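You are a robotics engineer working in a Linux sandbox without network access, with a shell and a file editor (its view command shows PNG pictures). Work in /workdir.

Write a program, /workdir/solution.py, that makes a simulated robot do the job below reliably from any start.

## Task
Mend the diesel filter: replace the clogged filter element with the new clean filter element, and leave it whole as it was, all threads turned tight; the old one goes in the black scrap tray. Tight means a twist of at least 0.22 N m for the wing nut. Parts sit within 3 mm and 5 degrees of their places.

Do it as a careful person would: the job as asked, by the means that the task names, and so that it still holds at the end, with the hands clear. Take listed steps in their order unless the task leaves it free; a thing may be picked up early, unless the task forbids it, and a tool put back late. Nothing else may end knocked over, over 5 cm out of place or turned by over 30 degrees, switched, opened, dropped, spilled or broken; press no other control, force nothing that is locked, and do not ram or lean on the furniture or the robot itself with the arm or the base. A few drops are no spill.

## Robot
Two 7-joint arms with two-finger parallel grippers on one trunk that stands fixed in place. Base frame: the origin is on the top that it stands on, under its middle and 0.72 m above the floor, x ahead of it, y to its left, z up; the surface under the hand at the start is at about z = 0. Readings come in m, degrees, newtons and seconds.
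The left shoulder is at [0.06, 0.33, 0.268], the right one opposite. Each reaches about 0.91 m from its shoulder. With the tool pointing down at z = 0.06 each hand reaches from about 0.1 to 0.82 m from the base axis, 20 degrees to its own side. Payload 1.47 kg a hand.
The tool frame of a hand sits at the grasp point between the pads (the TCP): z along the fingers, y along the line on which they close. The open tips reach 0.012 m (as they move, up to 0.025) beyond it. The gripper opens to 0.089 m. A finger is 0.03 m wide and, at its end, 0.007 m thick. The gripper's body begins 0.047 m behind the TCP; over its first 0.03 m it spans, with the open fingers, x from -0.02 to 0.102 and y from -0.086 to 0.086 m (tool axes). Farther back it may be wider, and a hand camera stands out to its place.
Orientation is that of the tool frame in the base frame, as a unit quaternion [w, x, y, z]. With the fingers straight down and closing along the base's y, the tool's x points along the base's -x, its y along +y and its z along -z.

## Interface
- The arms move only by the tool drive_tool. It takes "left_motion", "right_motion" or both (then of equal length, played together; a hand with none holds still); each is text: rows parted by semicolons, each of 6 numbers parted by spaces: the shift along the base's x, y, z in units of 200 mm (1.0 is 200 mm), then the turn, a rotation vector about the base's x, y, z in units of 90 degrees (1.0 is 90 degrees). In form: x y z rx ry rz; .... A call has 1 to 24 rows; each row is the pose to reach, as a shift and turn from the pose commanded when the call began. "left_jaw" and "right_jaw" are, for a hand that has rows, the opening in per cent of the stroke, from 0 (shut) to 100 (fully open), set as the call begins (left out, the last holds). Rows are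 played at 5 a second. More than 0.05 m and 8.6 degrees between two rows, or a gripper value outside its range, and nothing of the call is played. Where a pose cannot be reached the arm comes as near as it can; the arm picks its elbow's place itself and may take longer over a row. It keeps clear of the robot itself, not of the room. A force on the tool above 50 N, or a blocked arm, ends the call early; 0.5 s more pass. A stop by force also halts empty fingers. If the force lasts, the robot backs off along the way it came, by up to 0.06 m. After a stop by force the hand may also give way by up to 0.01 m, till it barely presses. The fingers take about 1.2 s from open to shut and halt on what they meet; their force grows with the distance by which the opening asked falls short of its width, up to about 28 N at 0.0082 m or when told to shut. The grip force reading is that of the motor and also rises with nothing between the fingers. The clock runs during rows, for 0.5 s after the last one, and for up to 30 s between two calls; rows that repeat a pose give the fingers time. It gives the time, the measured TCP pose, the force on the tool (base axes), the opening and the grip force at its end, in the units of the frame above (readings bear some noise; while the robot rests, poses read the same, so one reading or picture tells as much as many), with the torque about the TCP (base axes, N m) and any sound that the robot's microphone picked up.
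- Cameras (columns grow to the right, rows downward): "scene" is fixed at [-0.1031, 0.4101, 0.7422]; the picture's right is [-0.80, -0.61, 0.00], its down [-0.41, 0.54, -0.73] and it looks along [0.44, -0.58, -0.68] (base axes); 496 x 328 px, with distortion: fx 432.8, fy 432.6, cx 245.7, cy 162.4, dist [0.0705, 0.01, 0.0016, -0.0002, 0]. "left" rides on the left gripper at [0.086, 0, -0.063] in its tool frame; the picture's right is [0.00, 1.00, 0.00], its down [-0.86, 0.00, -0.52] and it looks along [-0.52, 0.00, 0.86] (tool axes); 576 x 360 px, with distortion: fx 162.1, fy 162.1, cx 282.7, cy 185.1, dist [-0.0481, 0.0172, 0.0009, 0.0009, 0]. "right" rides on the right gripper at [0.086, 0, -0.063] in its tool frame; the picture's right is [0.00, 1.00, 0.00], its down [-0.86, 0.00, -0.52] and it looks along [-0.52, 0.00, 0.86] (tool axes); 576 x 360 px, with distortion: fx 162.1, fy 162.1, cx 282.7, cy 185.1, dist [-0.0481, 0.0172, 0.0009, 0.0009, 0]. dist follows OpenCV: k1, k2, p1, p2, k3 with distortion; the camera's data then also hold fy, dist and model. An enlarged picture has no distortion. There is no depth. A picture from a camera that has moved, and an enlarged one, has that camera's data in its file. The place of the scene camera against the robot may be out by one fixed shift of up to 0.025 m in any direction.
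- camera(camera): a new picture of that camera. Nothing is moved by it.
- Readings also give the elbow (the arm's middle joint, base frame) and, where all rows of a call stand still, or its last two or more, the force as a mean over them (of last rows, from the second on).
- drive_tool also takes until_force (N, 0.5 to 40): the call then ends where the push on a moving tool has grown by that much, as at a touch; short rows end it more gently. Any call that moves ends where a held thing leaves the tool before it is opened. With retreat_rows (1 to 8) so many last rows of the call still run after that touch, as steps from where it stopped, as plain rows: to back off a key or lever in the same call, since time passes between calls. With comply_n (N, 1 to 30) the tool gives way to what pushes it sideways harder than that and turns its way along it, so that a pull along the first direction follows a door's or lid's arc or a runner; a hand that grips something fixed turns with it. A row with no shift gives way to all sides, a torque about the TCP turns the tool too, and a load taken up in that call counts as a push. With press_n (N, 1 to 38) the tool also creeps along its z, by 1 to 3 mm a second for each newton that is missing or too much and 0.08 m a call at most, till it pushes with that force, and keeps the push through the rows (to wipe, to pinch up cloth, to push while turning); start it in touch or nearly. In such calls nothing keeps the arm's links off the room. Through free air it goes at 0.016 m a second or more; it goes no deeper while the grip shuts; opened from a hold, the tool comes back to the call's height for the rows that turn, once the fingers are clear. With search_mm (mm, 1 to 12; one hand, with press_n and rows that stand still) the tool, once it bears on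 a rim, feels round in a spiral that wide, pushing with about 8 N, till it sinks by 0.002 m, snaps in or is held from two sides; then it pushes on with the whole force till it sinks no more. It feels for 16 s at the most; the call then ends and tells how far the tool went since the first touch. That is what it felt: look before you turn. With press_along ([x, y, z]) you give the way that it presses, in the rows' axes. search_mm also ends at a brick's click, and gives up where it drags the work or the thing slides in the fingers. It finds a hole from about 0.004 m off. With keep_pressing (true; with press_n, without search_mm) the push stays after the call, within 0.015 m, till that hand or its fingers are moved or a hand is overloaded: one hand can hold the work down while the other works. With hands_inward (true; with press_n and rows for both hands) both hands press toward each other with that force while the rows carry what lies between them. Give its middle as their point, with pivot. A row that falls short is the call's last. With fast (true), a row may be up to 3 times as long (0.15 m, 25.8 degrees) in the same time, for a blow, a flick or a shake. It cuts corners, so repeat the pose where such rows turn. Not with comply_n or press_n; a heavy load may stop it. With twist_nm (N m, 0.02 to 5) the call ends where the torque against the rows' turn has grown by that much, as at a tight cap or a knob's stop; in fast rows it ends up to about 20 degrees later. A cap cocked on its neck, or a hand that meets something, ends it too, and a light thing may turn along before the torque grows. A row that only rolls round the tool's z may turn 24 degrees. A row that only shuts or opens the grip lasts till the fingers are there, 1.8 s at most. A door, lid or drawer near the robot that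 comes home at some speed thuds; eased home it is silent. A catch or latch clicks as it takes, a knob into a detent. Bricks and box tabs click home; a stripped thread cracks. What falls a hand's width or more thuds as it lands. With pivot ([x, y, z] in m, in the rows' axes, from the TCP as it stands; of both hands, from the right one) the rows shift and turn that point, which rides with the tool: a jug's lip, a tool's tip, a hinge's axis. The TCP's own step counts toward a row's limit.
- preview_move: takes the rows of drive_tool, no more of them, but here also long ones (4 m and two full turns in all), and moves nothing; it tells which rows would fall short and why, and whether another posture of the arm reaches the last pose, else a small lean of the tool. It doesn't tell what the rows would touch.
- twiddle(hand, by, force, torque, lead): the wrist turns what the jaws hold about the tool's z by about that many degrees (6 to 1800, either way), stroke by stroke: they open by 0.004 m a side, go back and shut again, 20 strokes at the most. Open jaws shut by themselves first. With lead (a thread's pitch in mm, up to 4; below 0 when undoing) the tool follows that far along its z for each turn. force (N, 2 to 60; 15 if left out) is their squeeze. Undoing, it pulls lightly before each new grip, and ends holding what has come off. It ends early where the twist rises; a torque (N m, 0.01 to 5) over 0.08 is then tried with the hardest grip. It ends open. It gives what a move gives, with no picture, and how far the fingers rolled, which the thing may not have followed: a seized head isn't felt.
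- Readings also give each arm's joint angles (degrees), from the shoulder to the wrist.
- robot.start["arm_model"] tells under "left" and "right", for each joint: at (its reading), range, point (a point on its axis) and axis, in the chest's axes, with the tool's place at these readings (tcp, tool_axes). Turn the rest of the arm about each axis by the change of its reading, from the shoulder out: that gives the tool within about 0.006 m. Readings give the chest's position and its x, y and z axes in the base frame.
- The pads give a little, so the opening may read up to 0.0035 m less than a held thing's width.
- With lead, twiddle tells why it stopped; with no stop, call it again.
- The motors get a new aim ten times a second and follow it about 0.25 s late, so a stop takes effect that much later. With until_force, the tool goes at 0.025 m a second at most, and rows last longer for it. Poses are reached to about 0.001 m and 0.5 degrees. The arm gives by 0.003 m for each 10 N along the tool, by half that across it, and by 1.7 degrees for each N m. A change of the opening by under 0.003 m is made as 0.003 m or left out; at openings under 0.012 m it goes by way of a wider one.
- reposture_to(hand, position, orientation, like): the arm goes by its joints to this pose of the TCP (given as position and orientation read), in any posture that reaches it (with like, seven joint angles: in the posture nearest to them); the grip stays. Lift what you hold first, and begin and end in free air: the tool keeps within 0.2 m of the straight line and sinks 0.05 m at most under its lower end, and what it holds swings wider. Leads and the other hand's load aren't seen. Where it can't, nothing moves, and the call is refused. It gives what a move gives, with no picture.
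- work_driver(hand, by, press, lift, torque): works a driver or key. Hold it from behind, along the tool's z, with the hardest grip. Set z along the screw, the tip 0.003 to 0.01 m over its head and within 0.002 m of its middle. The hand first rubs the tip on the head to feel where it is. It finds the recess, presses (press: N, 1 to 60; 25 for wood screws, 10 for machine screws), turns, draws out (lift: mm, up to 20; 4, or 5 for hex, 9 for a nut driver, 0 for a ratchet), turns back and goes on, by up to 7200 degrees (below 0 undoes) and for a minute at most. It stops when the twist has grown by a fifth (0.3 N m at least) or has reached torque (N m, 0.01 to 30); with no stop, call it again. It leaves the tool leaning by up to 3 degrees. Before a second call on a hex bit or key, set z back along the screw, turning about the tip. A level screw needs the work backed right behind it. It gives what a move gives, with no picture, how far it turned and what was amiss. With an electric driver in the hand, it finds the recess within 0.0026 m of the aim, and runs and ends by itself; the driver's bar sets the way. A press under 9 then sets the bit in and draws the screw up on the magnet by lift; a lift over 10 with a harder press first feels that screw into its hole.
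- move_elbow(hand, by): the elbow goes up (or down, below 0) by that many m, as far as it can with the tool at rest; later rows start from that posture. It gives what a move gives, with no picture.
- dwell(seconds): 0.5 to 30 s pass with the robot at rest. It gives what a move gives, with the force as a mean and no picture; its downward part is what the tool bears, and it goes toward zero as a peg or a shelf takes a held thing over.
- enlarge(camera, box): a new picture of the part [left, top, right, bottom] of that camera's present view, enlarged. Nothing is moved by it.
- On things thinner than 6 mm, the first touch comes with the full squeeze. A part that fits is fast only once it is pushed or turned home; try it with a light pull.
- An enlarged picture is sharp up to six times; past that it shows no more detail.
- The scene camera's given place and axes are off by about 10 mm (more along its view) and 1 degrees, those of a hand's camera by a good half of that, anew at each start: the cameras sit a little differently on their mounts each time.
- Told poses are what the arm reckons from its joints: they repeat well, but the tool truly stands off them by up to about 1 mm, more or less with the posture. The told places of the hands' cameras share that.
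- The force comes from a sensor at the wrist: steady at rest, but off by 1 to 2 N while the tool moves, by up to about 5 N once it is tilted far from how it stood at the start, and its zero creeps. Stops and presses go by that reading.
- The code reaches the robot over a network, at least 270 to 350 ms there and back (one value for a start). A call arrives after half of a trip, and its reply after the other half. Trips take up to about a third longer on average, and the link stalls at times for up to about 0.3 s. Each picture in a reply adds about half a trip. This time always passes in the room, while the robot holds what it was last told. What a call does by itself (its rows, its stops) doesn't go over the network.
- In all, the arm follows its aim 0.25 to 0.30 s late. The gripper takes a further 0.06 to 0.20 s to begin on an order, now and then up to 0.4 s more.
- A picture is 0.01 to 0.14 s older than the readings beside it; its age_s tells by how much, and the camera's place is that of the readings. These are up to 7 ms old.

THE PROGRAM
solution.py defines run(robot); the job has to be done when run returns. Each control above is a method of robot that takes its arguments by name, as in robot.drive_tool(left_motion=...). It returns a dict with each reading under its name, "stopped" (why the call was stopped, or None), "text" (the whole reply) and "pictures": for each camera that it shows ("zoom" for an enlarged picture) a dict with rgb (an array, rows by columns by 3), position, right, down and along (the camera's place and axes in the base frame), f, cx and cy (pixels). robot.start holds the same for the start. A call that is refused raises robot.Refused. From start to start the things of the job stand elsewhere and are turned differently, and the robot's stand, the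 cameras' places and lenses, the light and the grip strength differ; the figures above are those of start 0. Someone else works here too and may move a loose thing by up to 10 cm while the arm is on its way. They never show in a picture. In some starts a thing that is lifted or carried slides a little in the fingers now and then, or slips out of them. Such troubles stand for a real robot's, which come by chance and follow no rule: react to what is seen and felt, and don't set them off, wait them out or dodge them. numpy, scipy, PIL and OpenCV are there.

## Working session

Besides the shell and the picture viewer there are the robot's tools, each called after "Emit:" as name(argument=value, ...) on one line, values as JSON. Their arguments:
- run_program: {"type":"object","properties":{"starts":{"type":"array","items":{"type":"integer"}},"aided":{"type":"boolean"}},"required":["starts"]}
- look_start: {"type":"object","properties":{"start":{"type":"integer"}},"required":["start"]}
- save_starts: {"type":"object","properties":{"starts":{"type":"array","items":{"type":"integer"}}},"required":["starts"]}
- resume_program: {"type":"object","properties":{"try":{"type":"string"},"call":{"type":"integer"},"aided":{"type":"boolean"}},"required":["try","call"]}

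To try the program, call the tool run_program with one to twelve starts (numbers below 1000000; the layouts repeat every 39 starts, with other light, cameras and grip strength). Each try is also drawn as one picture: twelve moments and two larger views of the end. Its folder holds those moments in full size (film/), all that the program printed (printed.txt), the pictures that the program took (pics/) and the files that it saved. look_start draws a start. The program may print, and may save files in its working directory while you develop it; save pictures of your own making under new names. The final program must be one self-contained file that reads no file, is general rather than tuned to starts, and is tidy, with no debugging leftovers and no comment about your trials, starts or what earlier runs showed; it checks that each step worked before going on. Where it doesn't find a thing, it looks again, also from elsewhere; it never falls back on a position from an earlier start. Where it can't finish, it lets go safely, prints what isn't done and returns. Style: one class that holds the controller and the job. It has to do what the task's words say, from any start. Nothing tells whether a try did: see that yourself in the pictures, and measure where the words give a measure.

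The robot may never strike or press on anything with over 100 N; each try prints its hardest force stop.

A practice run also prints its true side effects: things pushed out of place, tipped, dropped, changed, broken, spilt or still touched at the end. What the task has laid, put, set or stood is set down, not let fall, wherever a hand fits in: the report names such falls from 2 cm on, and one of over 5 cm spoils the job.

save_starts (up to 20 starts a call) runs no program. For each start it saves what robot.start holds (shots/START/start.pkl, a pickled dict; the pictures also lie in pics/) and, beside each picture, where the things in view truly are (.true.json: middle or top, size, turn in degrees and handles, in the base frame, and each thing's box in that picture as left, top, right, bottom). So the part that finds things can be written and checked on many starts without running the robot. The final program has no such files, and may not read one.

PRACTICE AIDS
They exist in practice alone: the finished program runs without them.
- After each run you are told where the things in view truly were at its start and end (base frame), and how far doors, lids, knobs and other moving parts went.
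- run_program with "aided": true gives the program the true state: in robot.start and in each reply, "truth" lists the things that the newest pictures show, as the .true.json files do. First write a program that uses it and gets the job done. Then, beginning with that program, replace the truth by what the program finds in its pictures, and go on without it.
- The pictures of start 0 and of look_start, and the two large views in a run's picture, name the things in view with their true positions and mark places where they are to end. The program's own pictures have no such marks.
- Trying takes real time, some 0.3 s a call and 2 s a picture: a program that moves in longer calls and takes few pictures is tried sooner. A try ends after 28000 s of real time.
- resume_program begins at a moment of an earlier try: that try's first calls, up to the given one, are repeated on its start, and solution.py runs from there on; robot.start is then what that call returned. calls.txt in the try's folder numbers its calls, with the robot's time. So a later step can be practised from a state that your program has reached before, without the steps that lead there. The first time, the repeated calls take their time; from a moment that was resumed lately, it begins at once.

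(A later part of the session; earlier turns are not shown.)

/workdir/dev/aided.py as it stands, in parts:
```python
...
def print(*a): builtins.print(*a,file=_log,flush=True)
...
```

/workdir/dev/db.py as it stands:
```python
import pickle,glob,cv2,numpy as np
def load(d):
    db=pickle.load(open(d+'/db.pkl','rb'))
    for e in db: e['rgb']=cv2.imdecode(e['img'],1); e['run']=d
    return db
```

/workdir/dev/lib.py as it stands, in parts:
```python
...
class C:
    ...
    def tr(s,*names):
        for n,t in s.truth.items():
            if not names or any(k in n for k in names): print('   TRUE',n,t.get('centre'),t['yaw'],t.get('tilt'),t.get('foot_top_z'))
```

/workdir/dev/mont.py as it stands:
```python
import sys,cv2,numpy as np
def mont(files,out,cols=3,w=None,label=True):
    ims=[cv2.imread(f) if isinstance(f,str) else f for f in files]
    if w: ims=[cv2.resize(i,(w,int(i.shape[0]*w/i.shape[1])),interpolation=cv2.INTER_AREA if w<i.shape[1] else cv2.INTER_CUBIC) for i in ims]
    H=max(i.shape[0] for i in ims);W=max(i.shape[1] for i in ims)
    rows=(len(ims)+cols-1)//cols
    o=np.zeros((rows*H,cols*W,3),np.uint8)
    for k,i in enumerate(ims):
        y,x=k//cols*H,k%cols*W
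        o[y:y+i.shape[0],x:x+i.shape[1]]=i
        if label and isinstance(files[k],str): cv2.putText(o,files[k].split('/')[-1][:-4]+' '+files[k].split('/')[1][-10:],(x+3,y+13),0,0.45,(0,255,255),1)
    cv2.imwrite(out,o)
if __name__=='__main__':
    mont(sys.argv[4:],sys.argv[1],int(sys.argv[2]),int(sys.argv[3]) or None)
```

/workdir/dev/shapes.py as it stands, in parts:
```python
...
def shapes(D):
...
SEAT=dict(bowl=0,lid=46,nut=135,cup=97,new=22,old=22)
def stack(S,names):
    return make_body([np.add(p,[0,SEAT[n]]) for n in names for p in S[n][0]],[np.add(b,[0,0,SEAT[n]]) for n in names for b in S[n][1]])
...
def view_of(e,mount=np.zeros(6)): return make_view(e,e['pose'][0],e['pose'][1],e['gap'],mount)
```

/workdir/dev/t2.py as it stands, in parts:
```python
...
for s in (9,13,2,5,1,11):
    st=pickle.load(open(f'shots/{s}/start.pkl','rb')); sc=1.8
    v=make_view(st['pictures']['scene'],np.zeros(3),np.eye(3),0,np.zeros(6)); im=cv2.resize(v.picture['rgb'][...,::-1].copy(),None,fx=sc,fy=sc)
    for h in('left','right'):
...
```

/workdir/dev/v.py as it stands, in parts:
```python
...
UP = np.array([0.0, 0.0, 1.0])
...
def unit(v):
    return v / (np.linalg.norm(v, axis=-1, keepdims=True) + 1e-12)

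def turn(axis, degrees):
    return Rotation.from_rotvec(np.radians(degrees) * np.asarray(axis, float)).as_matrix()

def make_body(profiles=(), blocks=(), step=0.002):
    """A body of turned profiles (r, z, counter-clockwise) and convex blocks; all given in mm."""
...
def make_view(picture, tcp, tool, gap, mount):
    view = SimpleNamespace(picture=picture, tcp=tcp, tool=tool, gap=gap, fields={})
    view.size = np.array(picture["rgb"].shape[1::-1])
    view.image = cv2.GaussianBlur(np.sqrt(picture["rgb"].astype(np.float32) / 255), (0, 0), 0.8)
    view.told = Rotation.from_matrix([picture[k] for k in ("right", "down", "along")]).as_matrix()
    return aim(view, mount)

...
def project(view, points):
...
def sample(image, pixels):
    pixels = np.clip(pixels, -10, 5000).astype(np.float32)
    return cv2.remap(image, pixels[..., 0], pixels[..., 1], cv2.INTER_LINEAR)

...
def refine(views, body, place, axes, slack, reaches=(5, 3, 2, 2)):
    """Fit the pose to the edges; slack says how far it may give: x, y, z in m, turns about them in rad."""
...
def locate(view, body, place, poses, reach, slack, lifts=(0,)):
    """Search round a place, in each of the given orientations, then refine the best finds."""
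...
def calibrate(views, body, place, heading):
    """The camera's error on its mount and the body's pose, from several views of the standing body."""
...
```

View /workdir/dev/m.png

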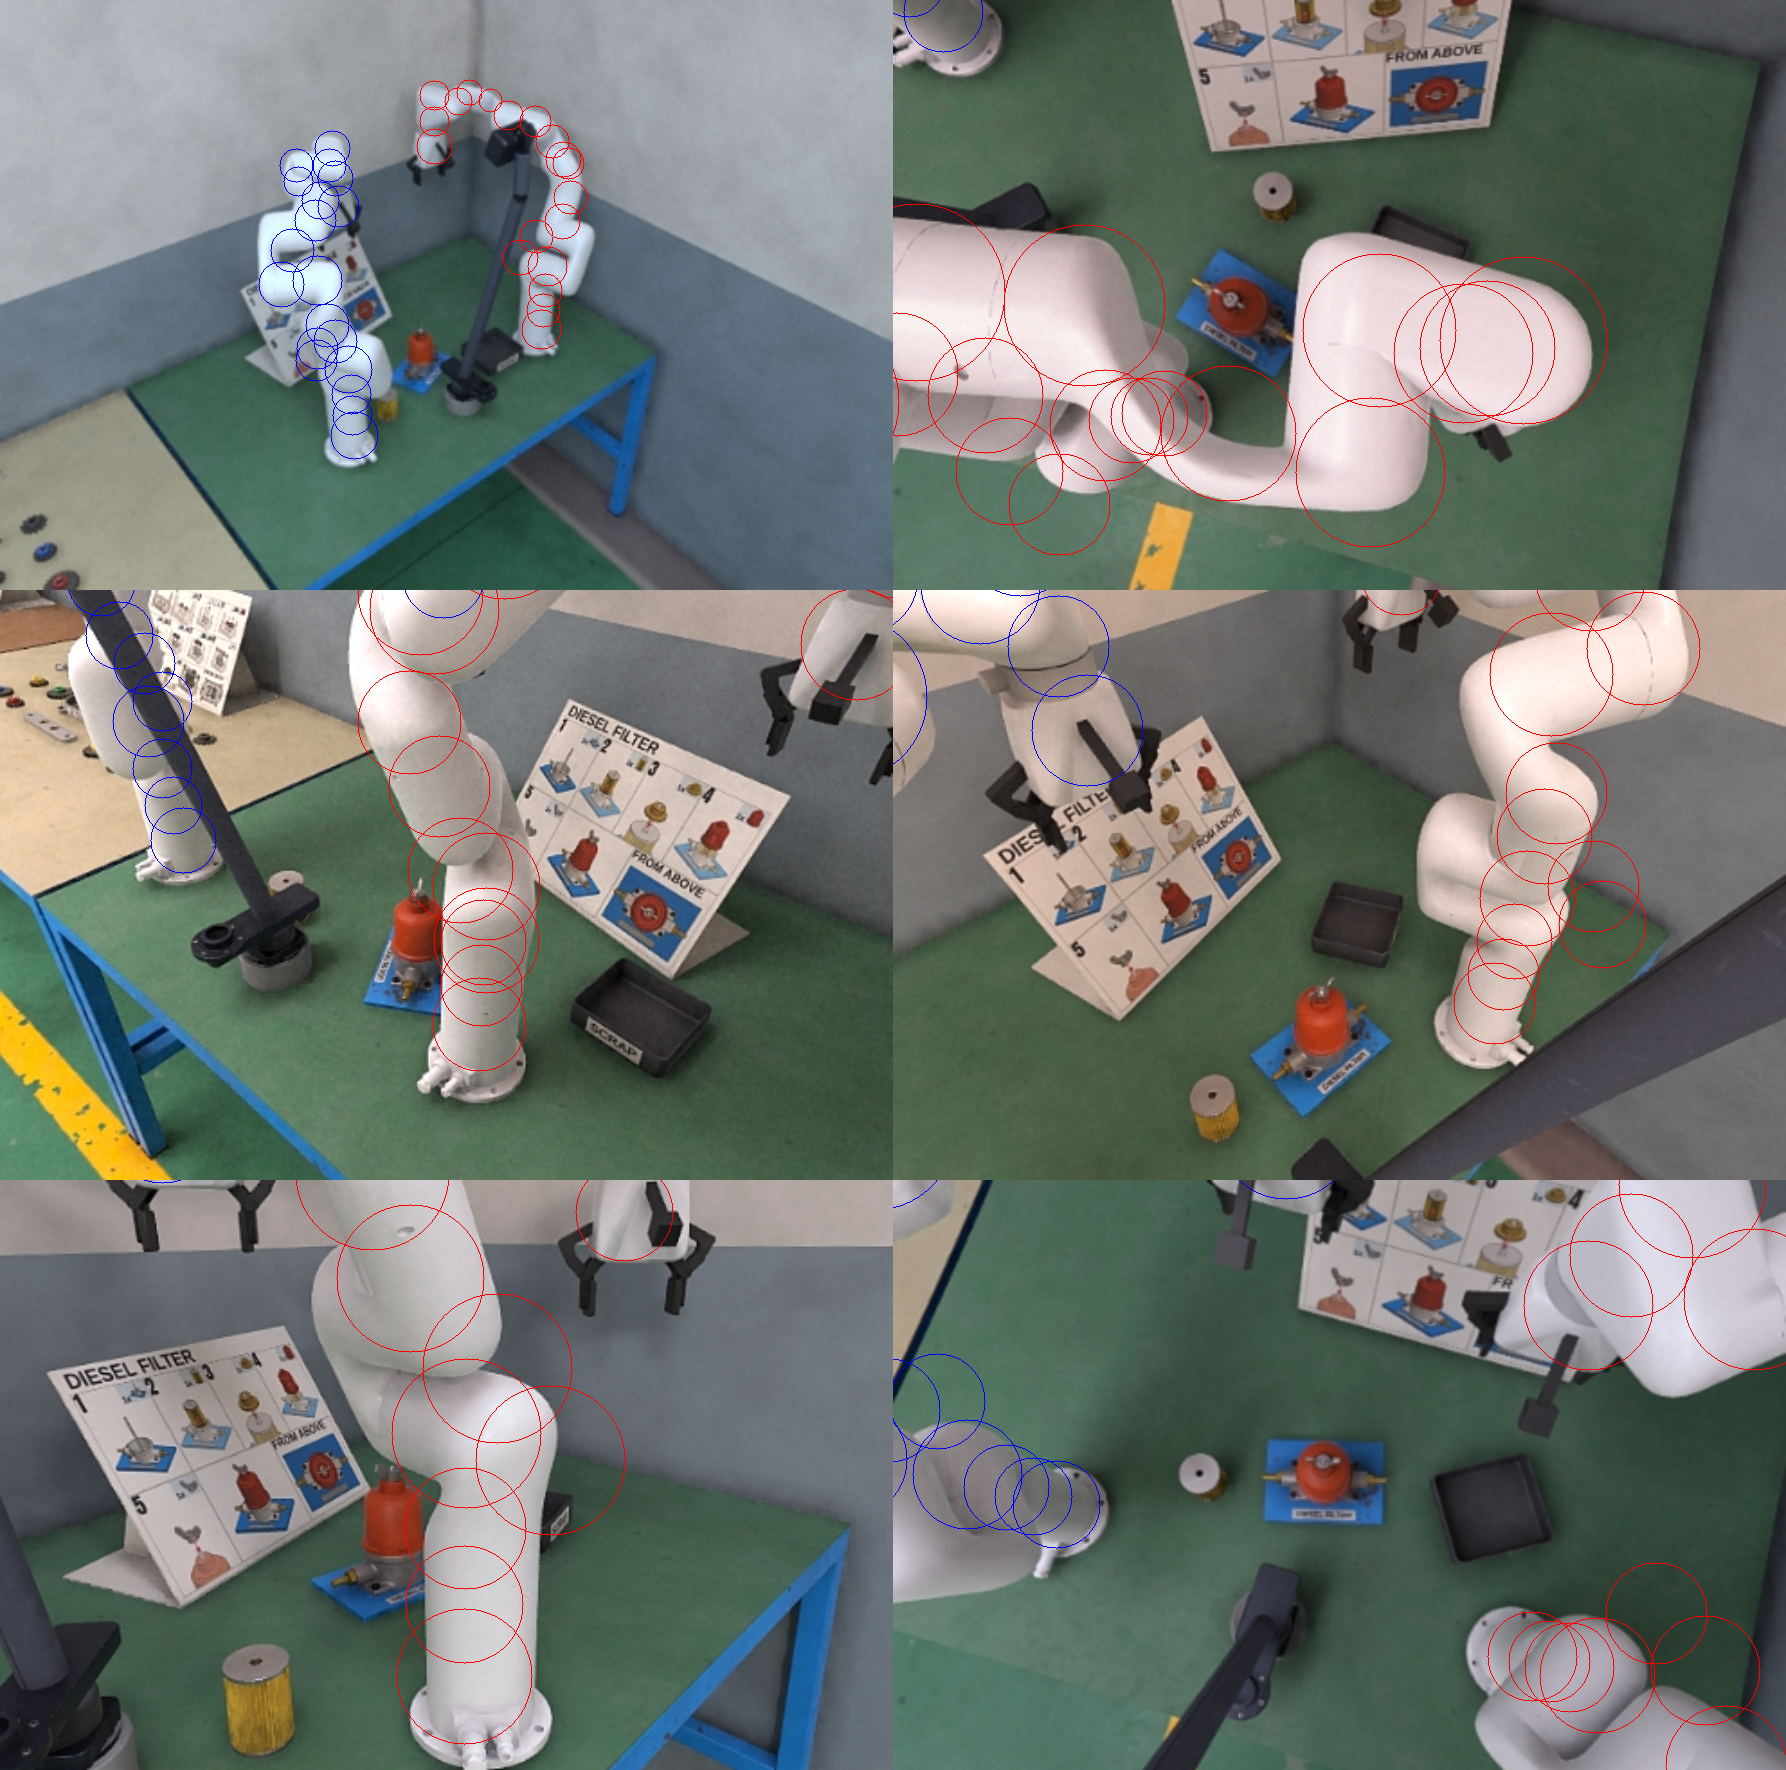

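```bash
cd /workdir && cat > dev/t3.py <<'E'
import sys,glob; sys.path.insert(0,'dev')
from shapes import *
from db import load
import pickle
np.set_printoptions(precision=2,suppress=True,linewidth=200)
def tones(rgb):
    l=np.log(cv2.GaussianBlur(rgb.astype(np.float32),(0,0),0.8)+4); return np.dstack([l[...,0]-l[...,1],l[...,2]-l[...,1],l[...,1]])
for r in sorted(glob.glob('runs/01[23]*')):
    db=load(r); e=[e for e in db if e['tag']=='survey'][-1]; v=view_of(e); T=tones(e['rgb']); tr=e['truth']
    g=np.array([[(x,y,0) for x in np.arange(.1,.45,.01)] for y in np.arange(-.4,.3,.01)]); s=sample(T,project(v,g)).reshape(-1,3)
    s=s[(s[:,0]<-.12)&(s[:,1]<-.1)]; ref=np.median(s,0)
    at=lambda P: sample(T,project(v,np.array([[P]])))[0,0]-ref
    b=np.array(tr['filter bowl']['centre']); n=np.array(tr['clean filter element']['centre']); t=np.array(tr['black scrap tray']['centre'])
    d=unit((v.eye-n)*[1,1,0]); a=np.radians(tr['filter bowl']['yaw'])
    print(r[-8:],'ref',ref,'p5-95',np.percentile(s[:,0]-ref[0],[2,98]),'lid',at(b+[0.025,0,.04]),'blue',at(b*[1,1,0]+turn(UP,np.degrees(a))@[.065,.04,.007]),'side',at(n+d*.027),'top',at(n+[.015,0,.037]),'tray',at(t-[0,0,.016]))
E
python3 dev/t3.py; python3 - <<'E'
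import sys; sys.path.insert(0,'/workdir/dev')
from mont import mont
import cv2
ims=[]
for s in (1,9,13,14,19,23,28,36,16):
    for c in('left','right'):
        im=cv2.imread(f'/workdir/shots/{s}/pics/000_{c}.png'); cv2.putText(im,f'{s}{c}',(5,25),0,0.9,(0,255,255),2); ims.append(im)
mont(ims,'/workdir/dev/m.png',4,440)
E
```

```text
_start14 ref [-0.21 -0.22  4.51] p5-95 [-0.07  0.08] lid [ 1.24 -0.26 -0.7 ] blue [-0.23  0.63  0.14] side [ 0.56 -1.25 -1.05] top [0.31 0.21 0.71] tray [ 0.31  0.26 -0.41]
2_start2 ref [-0.23 -0.23  4.69] p5-95 [-0.06  0.07] lid [ 1.21 -0.26 -0.67] blue [-0.51  0.67 -0.04] side [ 0.5  -0.65 -0.86] top [0.23 0.23 0.86] tray [ 0.31  0.25 -0.78]
3_start1 ref [-0.23 -0.19  4.62] p5-95 [-0.07  0.07] lid [ 1.21 -0.25 -0.79] blue [-0.53  0.66 -0.15] side [ 0.48 -0.97 -0.85] top [0.26 0.21 0.89] tray [ 0.3   0.25 -0.49]
_start13 ref [-0.25 -0.18  4.65] p5-95 [-0.07  0.07] lid [ 1.24 -0.23 -0.94] blue [-0.52  0.65 -0.46] side [0.32 0.21 0.42] top [0.33 0.22 0.42] tray [ 0.31  0.23 -0.61]
_start14 ref [-0.21 -0.22  4.5 ] p5-95 [-0.07  0.08] lid [ 1.24 -0.29 -0.72] blue [-0.19  0.63  0.13] side [ 0.54 -1.16 -1.08] top [0.31 0.21 0.69] tray [ 0.3   0.27 -0.41]
3_start3 ref [-0.22 -0.22  4.82] p5-95 [-0.07  0.08] lid [ 1.09 -0.05 -0.62] blue [-0.33  0.62  0.07] side [ 0.5  -0.97 -0.76] top [0.3  0.23 0.52] tray [ 0.29  0.26 -0.55]
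_start30 ref [-0.23 -0.21  4.79] p5-95 [-0.07  0.07] lid [ 1.19 -0.3  -0.71] blue [-0.29  0.63 -0.1 ] side [ 0.5  -0.71 -1.04] top [0.24 0.18 0.58] tray [ 0.29  0.25 -0.52]
_start32 ref [-0.2  -0.24  4.51] p5-95 [-0.07  0.07] lid [ 1.11 -0.07 -0.58] blue [-0.19  0.63 -0.03] side [ 0.52 -1.21 -1.04] top [0.32 0.23 0.45] tray [ 0.31  0.26 -0.44]
3_start4 ref [-0.21 -0.19  4.6 ] p5-95 [-0.07  0.07] lid [ 1.16 -0.15 -0.61] blue [-0.31  0.64  0.05] side [ 0.36 -0.11 -0.44] top [0.32 0.25 0.69] tray [ 0.29  0.26 -0.56]
3_start5 ref [-0.15 -0.31  4.54] p5-95 [-0.05  0.03] lid [ 1.27 -0.34 -0.76] blue [-0.52  0.67 -0.3 ] side [ 0.54 -0.73 -0.81] top [0.2  0.26 0.96] tray [ 0.32  0.27 -0.66]
3_start7 ref [-0.22 -0.23  4.59] p5-95 [-0.06  0.07] lid [ 1.22 -0.27 -0.88] blue [-0.45  0.67  0.06] side [ 0.46 -0.27 -0.77] top [0.22 0.22 0.93] tray [ 0.29  0.25 -0.76]Traceback (most recent call last):
  File "/workdir/dev/t3.py", line 13, in <module>
    b=np.array(tr['filter bowl']['centre']); n=np.array(tr['clean filter element']['centre']); t=np.array(tr['black scrap tray']['centre'])
                                                                                                          ~~^^^^^^^^^^^^^^^^^^^^
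KeyError: 'black scrap tray'
```

View /workdir/dev/m.png

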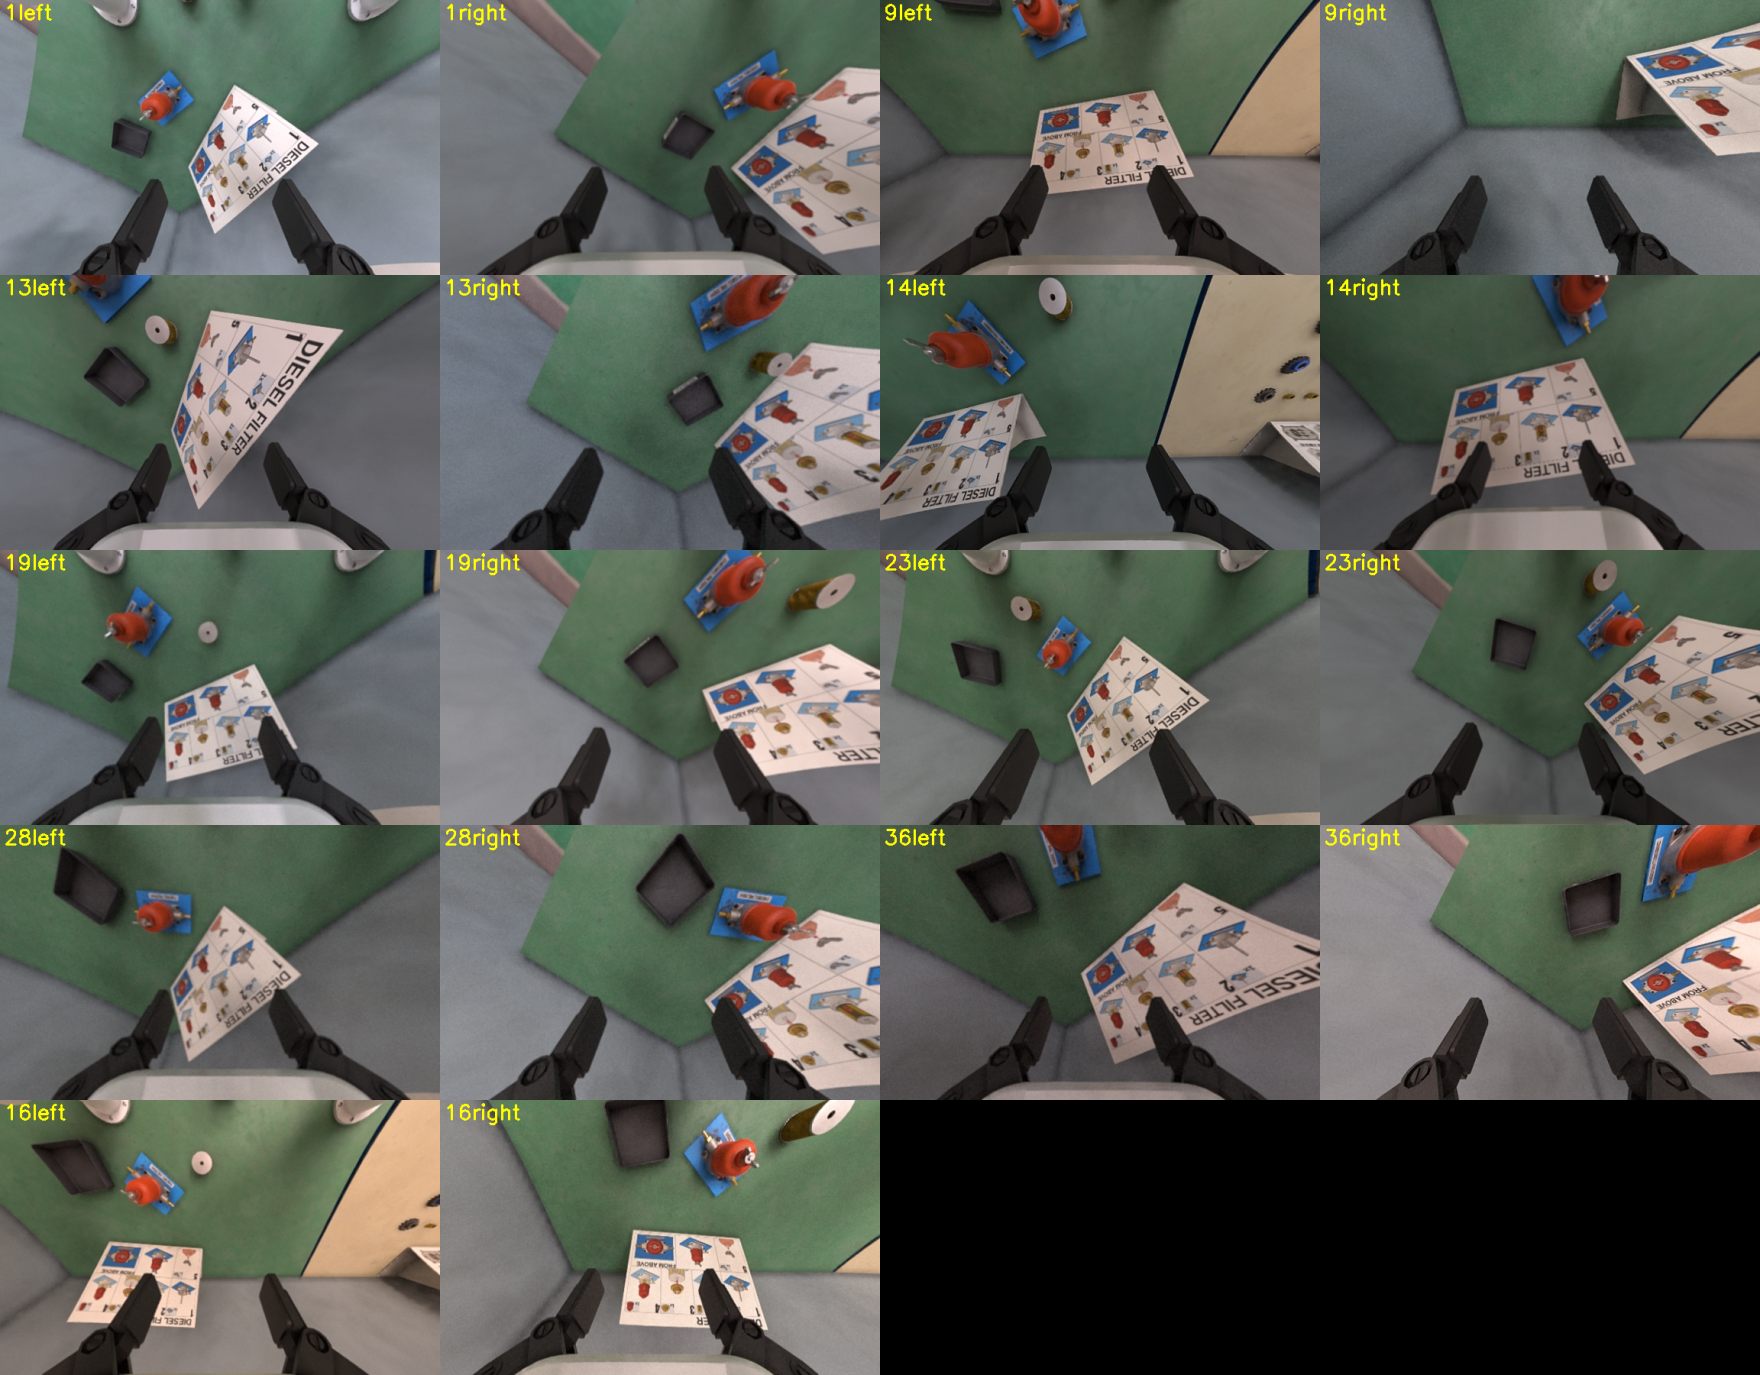

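```bash
cd /workdir && cat >> dev/v.py <<'E'

MAP = np.stack(np.meshgrid(np.arange(-0.3, 1.1, 0.01), np.arange(-1.1, 0.7, 0.01), [0.0], indexing="ij"), -1)[:, :, 0]

def colours(view):
    """Masks of the colours in a view, judged against the green of the bench."""
    if "colours" not in view.fields:
        logs = np.log(cv2.GaussianBlur(view.picture["rgb"].astype(np.float32), (0, 0), 0.9) + 4)
        tones = np.dstack([logs[..., 0] - logs[..., 1], logs[..., 2] - logs[..., 1], logs[..., 1]])
        green = (tones[..., 0] + tones[..., 1] < -0.25) & (abs(tones[..., 0] - tones[..., 1]) < 0.4)
        red, blue, light = np.moveaxis(tones - (np.median(tones[green], 0) if green.sum() > 500 else (-0.22, -0.22, 4.6)), -1, 0)
        bench = (red + blue < 0.26) & (abs(red - blue) < 0.3)
        grey = ~bench & (abs(red - blue) < 0.45)
        masks = dict(bench=bench, red=(red > 0.85) & (red - blue > 0.7), blue=blue - red > 0.55,
                     yellow=(red - blue > 0.7) & (red <= 0.85), dark=grey & (light < -0.2), pale=grey & (light > 0.05))
        view.fields["colours"] = {name: mask.astype(np.uint8) for name, mask in masks.items()}
    return view.fields["colours"]

def on_plane(view, pixel, height):
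    """Where the ray through a pixel meets the level plane at that height."""
    picture = view.picture
    lens = np.array([[picture["f"], 0, picture["cx"]], [0, picture.get("fy", picture["f"]), picture["cy"]], [0, 0, 1]])
    dist = np.array(picture["dist"], float) if picture.get("dist") is not None else None
    ray = np.r_[cv2.undistortPoints(np.array([[pixel]], float), lens, dist)[0, 0], 1] @ view.axes
    return view.eye + ray * (height - view.eye[2]) / min(ray[2], -1e-3)

def bare_bench(views):
    """The cells of the map that some view shows as bare bench."""
    bare = np.zeros(MAP.shape[:2], np.uint8)
    for view in views:
        mask = cv2.morphologyEx(colours(view)["bench"], cv2.MORPH_OPEN, np.ones((7, 7), np.uint8))
        bare |= sample(mask, project(view, MAP))
    _, labels, stats, _ = cv2.connectedComponentsWithStats(cv2.morphologyEx(bare, cv2.MORPH_OPEN, np.ones((3, 3), np.uint8)))
    return (labels > 0) & (stats[labels, cv2.CC_STAT_AREA] > 400)

def find_walls(bare):
    """The two walls of the corner, as the square pair of lines that the bench runs along: rows of nx, ny, offset."""
    cells = MAP[bare][:, :2]
    def corner(angle):
        normals = np.array([[np.cos(angle), np.sin(angle)], [np.sin(angle), -np.cos(angle)]])
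        depth = cells @ normals.T
        return np.sum(depth > depth.max(0) - 0.025), np.c_[normals, np.sort(depth, 0)[-20] + 0.005]
    return max((corner(angle) for angle in np.radians(np.arange(-20, 66))), key=lambda found: found[0])[1]
E
cat > dev/t4.py <<'E'
import sys,glob; sys.path.insert(0,'dev')
from shapes import *
from db import load
from mont import mont
import pickle
np.set_printoptions(precision=2,suppress=True,linewidth=200)
def show(bare,walls,txt):
    im=np.zeros((*bare.shape,3),np.uint8); im[bare]=(60,140,60)
    for w in walls: im[abs(MAP[...,:2]@w[:2]-w[2])<0.005]=(0,0,255)
    for p in((0,0),(.06,.33),(.06,-.33)): im[np.linalg.norm(MAP[...,:2]-p,axis=2)<.05]=255
    im=cv2.resize(im[::-1,::-1],None,fx=1.3,fy=1.3,interpolation=0); cv2.putText(im,txt,(3,15),0,.5,(0,255,255),1); return im
ims=[]; SV={}
for s in range(39):
    st=pickle.load(open(f'shots/{s}/start.pkl','rb')); SV[s]=[make_view(st['pictures'][c],np.zeros(3),np.eye(3),0,np.zeros(6)) for c in('left','right')]
    bare=bare_bench(SV[s]); w=find_walls(bare); ims.append(show(bare,w,str(s)))
    print(s,round(np.degrees(np.arctan2(w[0,1],w[0,0]))),w[:,2],'L %.2f R %.2f'%(w[0,2]-w[0,:2]@[.06,.33],w[1,2]-w[1,:2]@[.06,-.33]),end=' | ')
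for r in sorted(glob.glob('runs/013*'))[:9]:
    s=int(r.split('start')[1]); vs=SV[s]+[view_of(e) for e in load(r) if e['tag']=='survey']; bare=bare_bench(vs); ims.append(show(bare,find_walls(bare),f'{s} all'))
mont(ims,'dev/m.png',8)
E
python3 dev/t4.py
```

```text
0 0 [0.79 0.62] L 0.73 R 0.29 | 1 45 [0.56 0.99] L 0.28 R 0.71 | 2 0 [0.7  0.83] L 0.64 R 0.50 | 3 0 [0.8  0.63] L 0.74 R 0.30 | 4 0 [0.81 0.64] L 0.75 R 0.31 | 5 1 [0.8  0.74] L 0.73 R 0.41 | 6 0 [0.81 0.82] L 0.75 R 0.49 | 7 0 [0.79 0.83] L 0.73 R 0.50 | 8 0 [0.79 0.52] L 0.73 R 0.19 | 9 0 [0.66 0.58] L 0.60 R 0.25 | 10 0 [0.69 0.61] L 0.63 R 0.28 | 11 1 [0.71 0.67] L 0.65 R 0.33 | 12 45 [0.56 1.  ] L 0.28 R 0.73 | 13 46 [0.54 0.99] L 0.26 R 0.71 | 14 1 [0.75 0.59] L 0.69 R 0.25 | 15 0 [0.82 0.66] L 0.76 R 0.33 | 16 0 [0.75 0.84] L 0.69 R 0.51 | 17 0 [0.8  0.83] L 0.74 R 0.50 | 18 0 [0.76 0.56] L 0.70 R 0.23 | 19 46 [0.55 0.99] L 0.27 R 0.72 | 20 0 [0.76 0.78] L 0.70 R 0.45 | 21 0 [0.71 0.64] L 0.65 R 0.31 | 22 0 [0.7  0.67] L 0.64 R 0.34 | 23 45 [0.56 1.02] L 0.28 R 0.74 | 24 0 [0.75 0.58] L 0.69 R 0.25 | 25 0 [0.81 0.84] L 0.75 R 0.51 | 26 -1 [0.79 0.53] L 0.74 R 0.20 | 27 0 [0.64 0.57] L 0.58 R 0.24 | 28 44 [0.57 0.98] L 0.30 R 0.71 | 29 0 [0.8  0.66] L 0.74 R 0.33 | 30 0 [0.71 0.64] L 0.65 R 0.31 | 31 0 [0.75 0.67] L 0.69 R 0.34 | 32 1 [0.75 0.59] L 0.69 R 0.26 | 33 0 [0.65 0.58] L 0.59 R 0.25 | 34 44 [0.54 1.01] L 0.27 R 0.73 | 35 0 [0.82 0.64] L 0.76 R 0.31 | 36 45 [0.6  0.83] L 0.32 R 0.56 | 37 0 [0.76 0.79] L 0.70 R 0.46 | 38 -1 [0.71 0.68] L 0.66 R 0.35 | 
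```

View /workdir/dev/m.png

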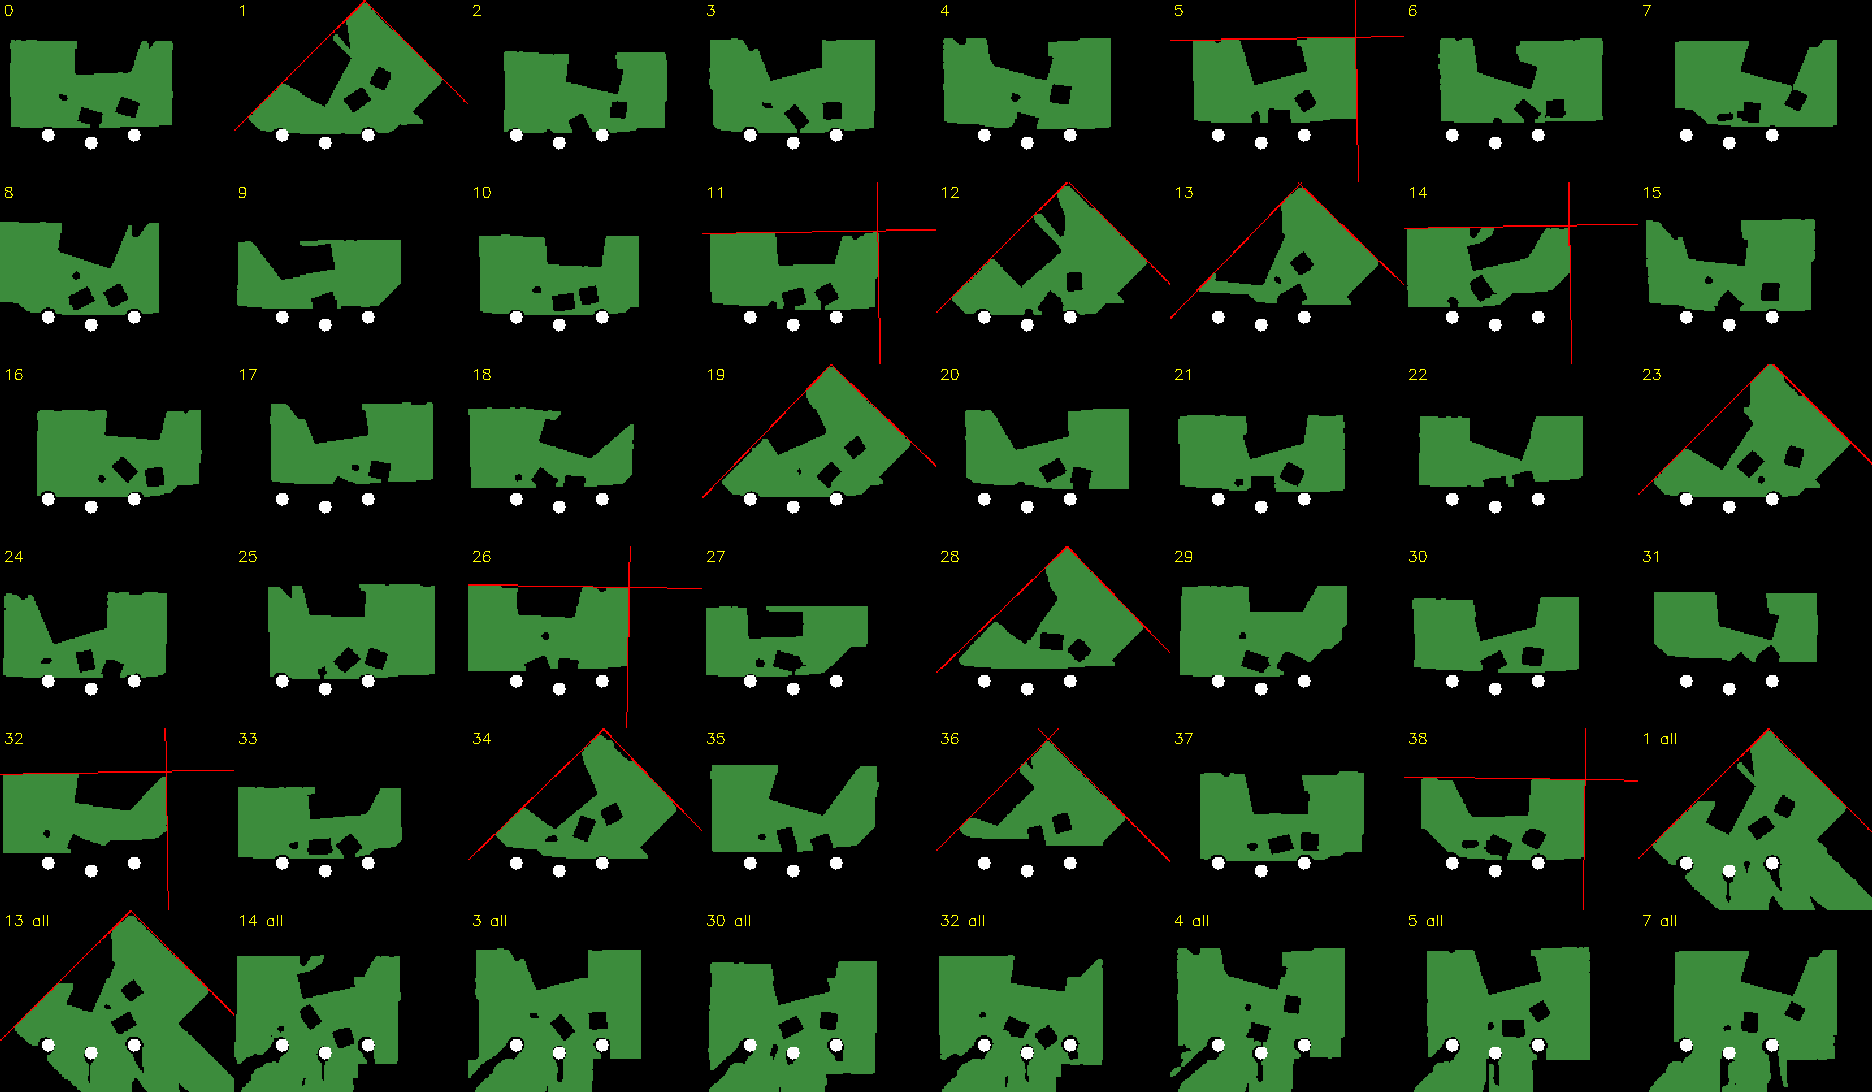

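```bash
cd /workdir && grep -h posture runs/013*/log.txt | head -12; grep -h -o "j=\[[^]]*\]" runs/013*/log.txt | tr -d 'j=[]' | awk '{a=$1<0?-$1:$1; h[int(a/10)]++} END{for(k in h) print k*10,h[k]}' | sort -n | tr '\n' ';'; echo; python3 - <<'E'
s=open('dev/shapes.py').read()
a=s.index('D={'); b=s.index('def box')
s=s[:a]+"D={'lid_rim': 39, 'lid_rimh': 10.5, 'lid_rimb': 8, 'lid_r': 34.5, 'lid_z1': 58, 'lid_r2': 34, 'lid_z2': 65, 'lid_r3': 29, 'lid_z3': 72, 'boss': 15.2, 'boss_z': 74, 'lid_hole': 4.4, 'hub': 9, 'hub_h': 12, 'nut_hole': 4.4, 'wt': 1.9, 'w1x': 4.6, 'w2x': 15.5, 'w2z': 23, 'w3x': 21, 'w3z': 22.6, 'w4x': 22.7, 'w4z': 14.4, 'w5z': 0.2, 'fl': 20, 'fl_h': 4, 'cup_r': 12, 'cup_hole': 5, 'el': 27, 'pl': 26.3, 'el_hole': 5.1, 'capz': 71, 'rim_o': 38.6, 'rim_i': 32, 'rim_z': 53.5, 'stud': 4, 'tip': 3, 'tipz': 150.7, 'px': 85, 'py': 60, 'pz': 7, 'pox': 0.0, 'poy': 0.0}\n"+s[b:]
open('dev/shapes.py','w').write(s)
E
cat > dev/t5.py <<'E'
import sys,time; sys.path.insert(0,'dev')
from shapes import *
from db import load
np.set_printoptions(precision=2,suppress=True,linewidth=220)
S=shapes(D)
STK={'stud:nut':['bowl','lid','nut'],'stud:lid':['bowl','lid'],'stud:cup':['bowl','old','cup'],'stud:old':['bowl','old'],'stud:putnew':['bowl'],'stud:putcup':['bowl','new'],'stud:putlid':['bowl','new','cup'],'stud:putnut':['bowl','lid']}
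NM={'nut':'wing nut','lid':'filter lid','cup':'brass clamp cup','new':'clean filter element','old':'clogged filter element'}
for r in ('012_start2','013_start1','013_start3','013_start4','013_start5','013_start7','013_start32'):
    db=load('runs/'+r); t=db[5]['truth']['filter bowl']; t0=time.time()
    vs=[view_of(e) for e in db if e['tag']=='stud:cal']
    m,p,R,sc=calibrate(vs,stack(S,['bowl','lid','nut']),np.r_[t['centre'][:2],0],t['yaw'])
    print(r,m*1000,(p[:2]-t['centre'][:2])*1000,np.round(sc,2),'%.1fs'%(time.time()-t0))
    o1='  all ';o2='  bowl';o3='  stud';o4='  hand'
    for e in db:
        v=view_of(e,m); tag=e['tag']; kind,_,n=tag.partition(':')
        if tag in STK:
            b=stack(S,STK[tag]); q,Q,s=locate(v,b,p+[.003,-.004,0],[R],0.012,[.01,.01,0,0,0,.05]); o1+=' %5.2f %5.2f (%.2f)'%(*((q-p)[:2]*1000),s)
            b0=stack(S,['bowl']); b1=SimpleNamespace(**{**vars(b),'edges':b0.edges,'walls':b0.walls}); q1,Q,s=refine([v],b1,q,Q,[.01,.01,0,0,0,.05],(3,2)); o2+=' %5.2f %5.2f (%.2f)'%(*((q1-p)[:2]*1000),s)
            b1.edges=b0.edges[b0.edges[:,0,2]>.1]; b1.walls=b0.walls[b0.walls[:,1]>.13]; q1,Q,s=refine([v],b1,q1,Q,[.001,.001,0,0,0,0],(3,2)); o3+=' %5.2f %5.2f (%.2f)'%(*((q1-p)[:2]*1000),s)
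        if kind=='on':
            t=e['truth'][NM[n]]; q,Q,s=locate(v,make_body(*S[n]),np.r_[p[:2],SEAT[n]/1000 if n!='nut' else .1425],[turn(UP,t['yaw'])],0.004,[.01,.01,0,0,0,.1*(n=='nut')]); 
            q2,Q,s2=refine([v],make_body(*S[n]),q,Q,[.01,.01,.01,0,0,0]); o4+=' %s %5.2f %5.2f (%.2f) dz %.2f'%(n,*((q-p)[:2]*1000),s,(q2-q)[2]*1000)
    print(o1);print(o2);print(o3);print(o4)
E
python3 dev/t5.py
```

```text
  posture [-6.4, -38.8, 20.5, 153.1, 14.2, 64.8, 77.5]
  posture [-3.6, -38.4, 18.2, 153.5, 12.3, 64.1, 59.6]
  posture [21.8, -40.9, 21.1, 142.4, 13.8, 76.6, 5.7]
  posture [57.3, -69.5, 25.5, 162.6, 24.2, 85.6, 2.1]
  posture [34.3, -50.0, -15.9, 159.3, -12.6, 70.2, 11.8]
  posture [2.6, -41.8, -17.4, 153.8, -12.7, 66.9, 73.8]
  posture [56.7, -49.0, -42.4, 151.4, -32.3, 72.0, -69.4]
  posture [-6.7, -70.3, 24.1, 165.0, 22.7, 84.2, 64.7]
  posture [25.0, -59.2, -13.9, 163.8, -12.1, 74.9, -48.3]
  posture [42.3, -66.3, -14.0, 165.9, -13.4, 80.0, -75.9]
  posture [-6.5, -70.6, 24.1, 165.2, 22.7, 84.0, 60.4]
  posture [48.2, -36.5, 26.7, 147.3, 16.5, 67.0, -2.0]
0 42;10 57;20 35;30 32;40 4;
012_start2 [-4.02  0.77 -8.21 -3.08  2.68  4.57] [0.67 1.23] [0.6  0.57 0.63 0.64 0.6  0.61] 1.6s
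  all  -0.08  0.06 (0.62)  0.02 -0.28 (0.69) -0.10 -0.44 (0.75) -0.25 -0.37 (0.75)  0.17 -0.26 (0.77)  0.13 -0.52 (0.69) -0.05 -0.43 (0.70)  0.10 -0.47 (0.61)
  bowl -0.37 -0.02 (0.61) -0.10 -0.39 (0.79) -0.05 -0.41 (0.77) -0.26 -0.38 (0.76)  0.17 -0.26 (0.77)  0.19 -0.38 (0.72)  0.18 -0.27 (0.73)  0.20 -0.44 (0.76)
  stud -0.13  0.04 (0.30) -0.07 -0.43 (0.69) -0.12 -0.53 (0.63) -0.31 -0.55 (0.63)  0.14 -0.40 (0.66)  0.11 -0.50 (0.45)  0.10 -0.37 (0.63)  0.21 -0.45 (0.74)
  hand new -0.37 -1.05 (0.61) dz 0.38 cup -0.95 -0.96 (0.52) dz -0.72 lid -0.38 -0.57 (0.59) dz 0.27 nut  0.47 -0.60 (0.52) dz 0.35
013_start1 [  0.96   4.44  -0.45  -8.4    1.2  -13.24] [-0.09  0.17] [0.56 0.57 0.59 0.6  0.57 0.6 ] 1.5s
  all  -0.07 -0.03 (0.59) -0.04  0.01 (0.67) -0.30  0.02 (0.75) -0.46  0.08 (0.73)  0.03 -0.00 (0.74) -0.33  0.10 (0.74)  0.22 -0.30 (0.68) -0.09  0.24 (0.58)
  bowl -0.19  0.14 (0.63) -0.03  0.03 (0.80) -0.20  0.06 (0.77) -0.40  0.10 (0.77)  0.03 -0.01 (0.74) -0.40  0.11 (0.76) -0.03 -0.18 (0.68) -0.16  0.12 (0.73)
  stud -0.17 -0.03 (0.33) -0.02  0.06 (0.79) -0.45  0.00 (0.69) -0.58  0.03 (0.74) -0.30 -0.07 (0.67) -0.56  0.07 (0.71) -0.26 -0.24 (0.58) -0.11  0.07 (0.66)
  hand new -0.22  0.06 (0.64) dz 0.51 cup  0.10 -0.40 (0.54) dz -0.52 lid -0.34  0.53 (0.53) dz -1.00 nut -0.51 -0.02 (0.46) dz -0.03
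013_start3 [-0.82  5.91  2.76  0.55  6.96 -2.09] [-0.45  0.83] [0.61 0.6  0.64 0.64 0.64 0.6 ] 1.5s
  all  -0.30 -0.14 (0.63) -0.01 -0.10 (0.72)  0.09  0.19 (0.76)  0.18 -0.05 (0.75)  0.00  0.21 (0.74)  0.09  0.08 (0.77)  0.72  0.04 (0.76)  0.31  0.42 (0.60)
  bowl -0.45 -0.21 (0.67) -0.15 -0.31 (0.79)  0.13  0.20 (0.79)  0.18 -0.05 (0.78)  0.00  0.21 (0.74) -0.02 -0.15 (0.77)  0.53 -0.11 (0.76)  0.24 -0.03 (0.77)
  stud -0.26 -0.14 (0.39) -0.03 -0.13 (0.66)  0.10  0.16 (0.60)  0.13 -0.19 (0.60) -0.10  0.01 (0.65) -0.07 -0.23 (0.66)  0.46 -0.18 (0.78)  0.21 -0.06 (0.79)
  hand new  0.47  0.59 (0.61) dz 0.72 cup  0.22 -0.43 (0.54) dz -0.55 lid -0.66  0.03 (0.61) dz -0.18 nut  2.17 -2.92 (0.22) dz 3.07
013_start4 [  3.32   2.61  -3.62   3.97 -14.8   -8.94] [ 0.41 -0.7 ] [0.64 0.63 0.58 0.6  0.6  0.56] 1.6s
  all   0.12 -0.16 (0.59)  0.28  0.04 (0.66)  0.30 -0.06 (0.75)  0.21 -0.03 (0.75)  0.18 -0.21 (0.79)  0.18  0.10 (0.64)  0.22  0.38 (0.70)  0.34  0.46 (0.59)
  bowl  0.07 -0.29 (0.57)  0.18 -0.09 (0.76)  0.33 -0.01 (0.76)  0.20 -0.00 (0.74)  0.18 -0.21 (0.79)  0.16 -0.01 (0.75)  0.21  0.02 (0.75)  0.56  0.23 (0.70)
  stud  0.09 -0.16 (0.17)  0.23  0.03 (0.59)  0.28 -0.08 (0.56)  0.15 -0.11 (0.55)  0.16 -0.27 (0.65)  0.15  0.07 (0.54)  0.17  0.02 (0.63)  0.59  0.26 (0.72)
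  hand new  0.66  0.71 (0.63) dz -0.01 cup -0.21  0.30 (0.54) dz -0.81 lid -0.18  0.45 (0.56) dz -0.13 nut  0.69  0.16 (0.55) dz -0.02
013_start5 [-2.47 -1.21  0.71 -4.58  3.59 -5.53] [ 0.55 -0.69] [0.54 0.58 0.57 0.59 0.59 0.54] 1.6s
  all  -0.10 -0.26 (0.59) -0.11 -0.03 (0.65) -0.00 -0.12 (0.71) -0.31 -0.22 (0.72) -0.06  0.12 (0.72) -0.04 -0.16 (0.71)  0.24 -0.17 (0.70)  0.03 -0.05 (0.58)
  bowl -0.11 -0.44 (0.63) -0.28 -0.21 (0.71)  0.02 -0.17 (0.74) -0.34 -0.27 (0.73) -0.06  0.12 (0.72) -0.08 -0.12 (0.75)  0.18 -0.12 (0.72) -0.07  0.05 (0.75)
  stud -0.09 -0.47 (0.31) -0.26 -0.19 (0.53) -0.14 -0.22 (0.54) -0.45 -0.39 (0.55) -0.24 -0.07 (0.64) -0.17 -0.14 (0.45) -0.03 -0.15 (0.61) -0.05 -0.03 (0.73)
  hand new  0.56 -0.22 (0.63) dz 0.23 cup -0.30 -0.86 (0.45) dz -0.77 lid -1.04 -0.30 (0.53) dz -0.64 nut  0.18 -0.49 (0.56) dz 0.37
013_start7 [ -0.98  -0.7  -12.12  -6.66  -9.93  -8.58] [-1.28  0.05] [0.59 0.56 0.65 0.61 0.61 0.57] 1.6s
  all  -0.29 -0.05 (0.62)  0.30  0.11 (0.65)  0.25 -0.06 (0.72)  0.25 -0.22 (0.71)  0.39  0.10 (0.75)  0.29 -0.08 (0.74)  0.16 -0.07 (0.70) -0.03  0.01 (0.58)
  bowl -0.42 -0.08 (0.69)  0.22  0.08 (0.71)  0.28 -0.05 (0.74)  0.23 -0.24 (0.71)  0.38  0.10 (0.75)  0.24 -0.02 (0.76)  0.25 -0.05 (0.73)  0.09 -0.07 (0.72)
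  stud -0.34 -0.06 (0.52)  0.28  0.08 (0.60)  0.18 -0.14 (0.49)  0.17 -0.31 (0.49)  0.32 -0.04 (0.65)  0.14 -0.13 (0.55)  0.22 -0.12 (0.65)  0.22 -0.20 (0.69)
  hand new  0.28 -0.48 (0.63) dz 0.65 cup -0.97 -0.66 (0.50) dz -0.61 lid -0.29  0.21 (0.54) dz -0.26 nut  0.37 -0.62 (0.52) dz 0.09
013_start32 [-5.33  4.26  1.41  4.25 -3.45  0.02] [ 0.66 -0.84] [0.64 0.58 0.58 0.62 0.61 0.57] 1.6s
  all   0.06 -0.11 (0.62)  0.03  0.22 (0.68) -0.00 -0.18 (0.74) -0.16 -0.14 (0.74) -0.11  0.08 (0.75) -0.00 -0.39 (0.73)  0.37  0.02 (0.71) -0.02 -0.15 (0.57)
  bowl -0.01 -0.19 (0.65) -0.10  0.08 (0.75)  0.06 -0.16 (0.78) -0.15 -0.15 (0.75) -0.11  0.08 (0.75) -0.07 -0.38 (0.74)  0.02 -0.16 (0.73) -0.12 -0.20 (0.71)
  stud  0.02 -0.15 (0.35) -0.04  0.16 (0.66)  0.02 -0.27 (0.58) -0.19 -0.29 (0.57) -0.12 -0.18 (0.71) -0.11 -0.45 (0.54) -0.02 -0.29 (0.69) -0.07 -0.18 (0.71)
  hand new  0.54 -0.09 (0.64) dz 0.23 cup  0.45 -0.09 (0.50) dz -0.98 lid  0.51  0.02 (0.54) dz -0.57 nut  0.17  0.17 (0.52) dz -0.19
```

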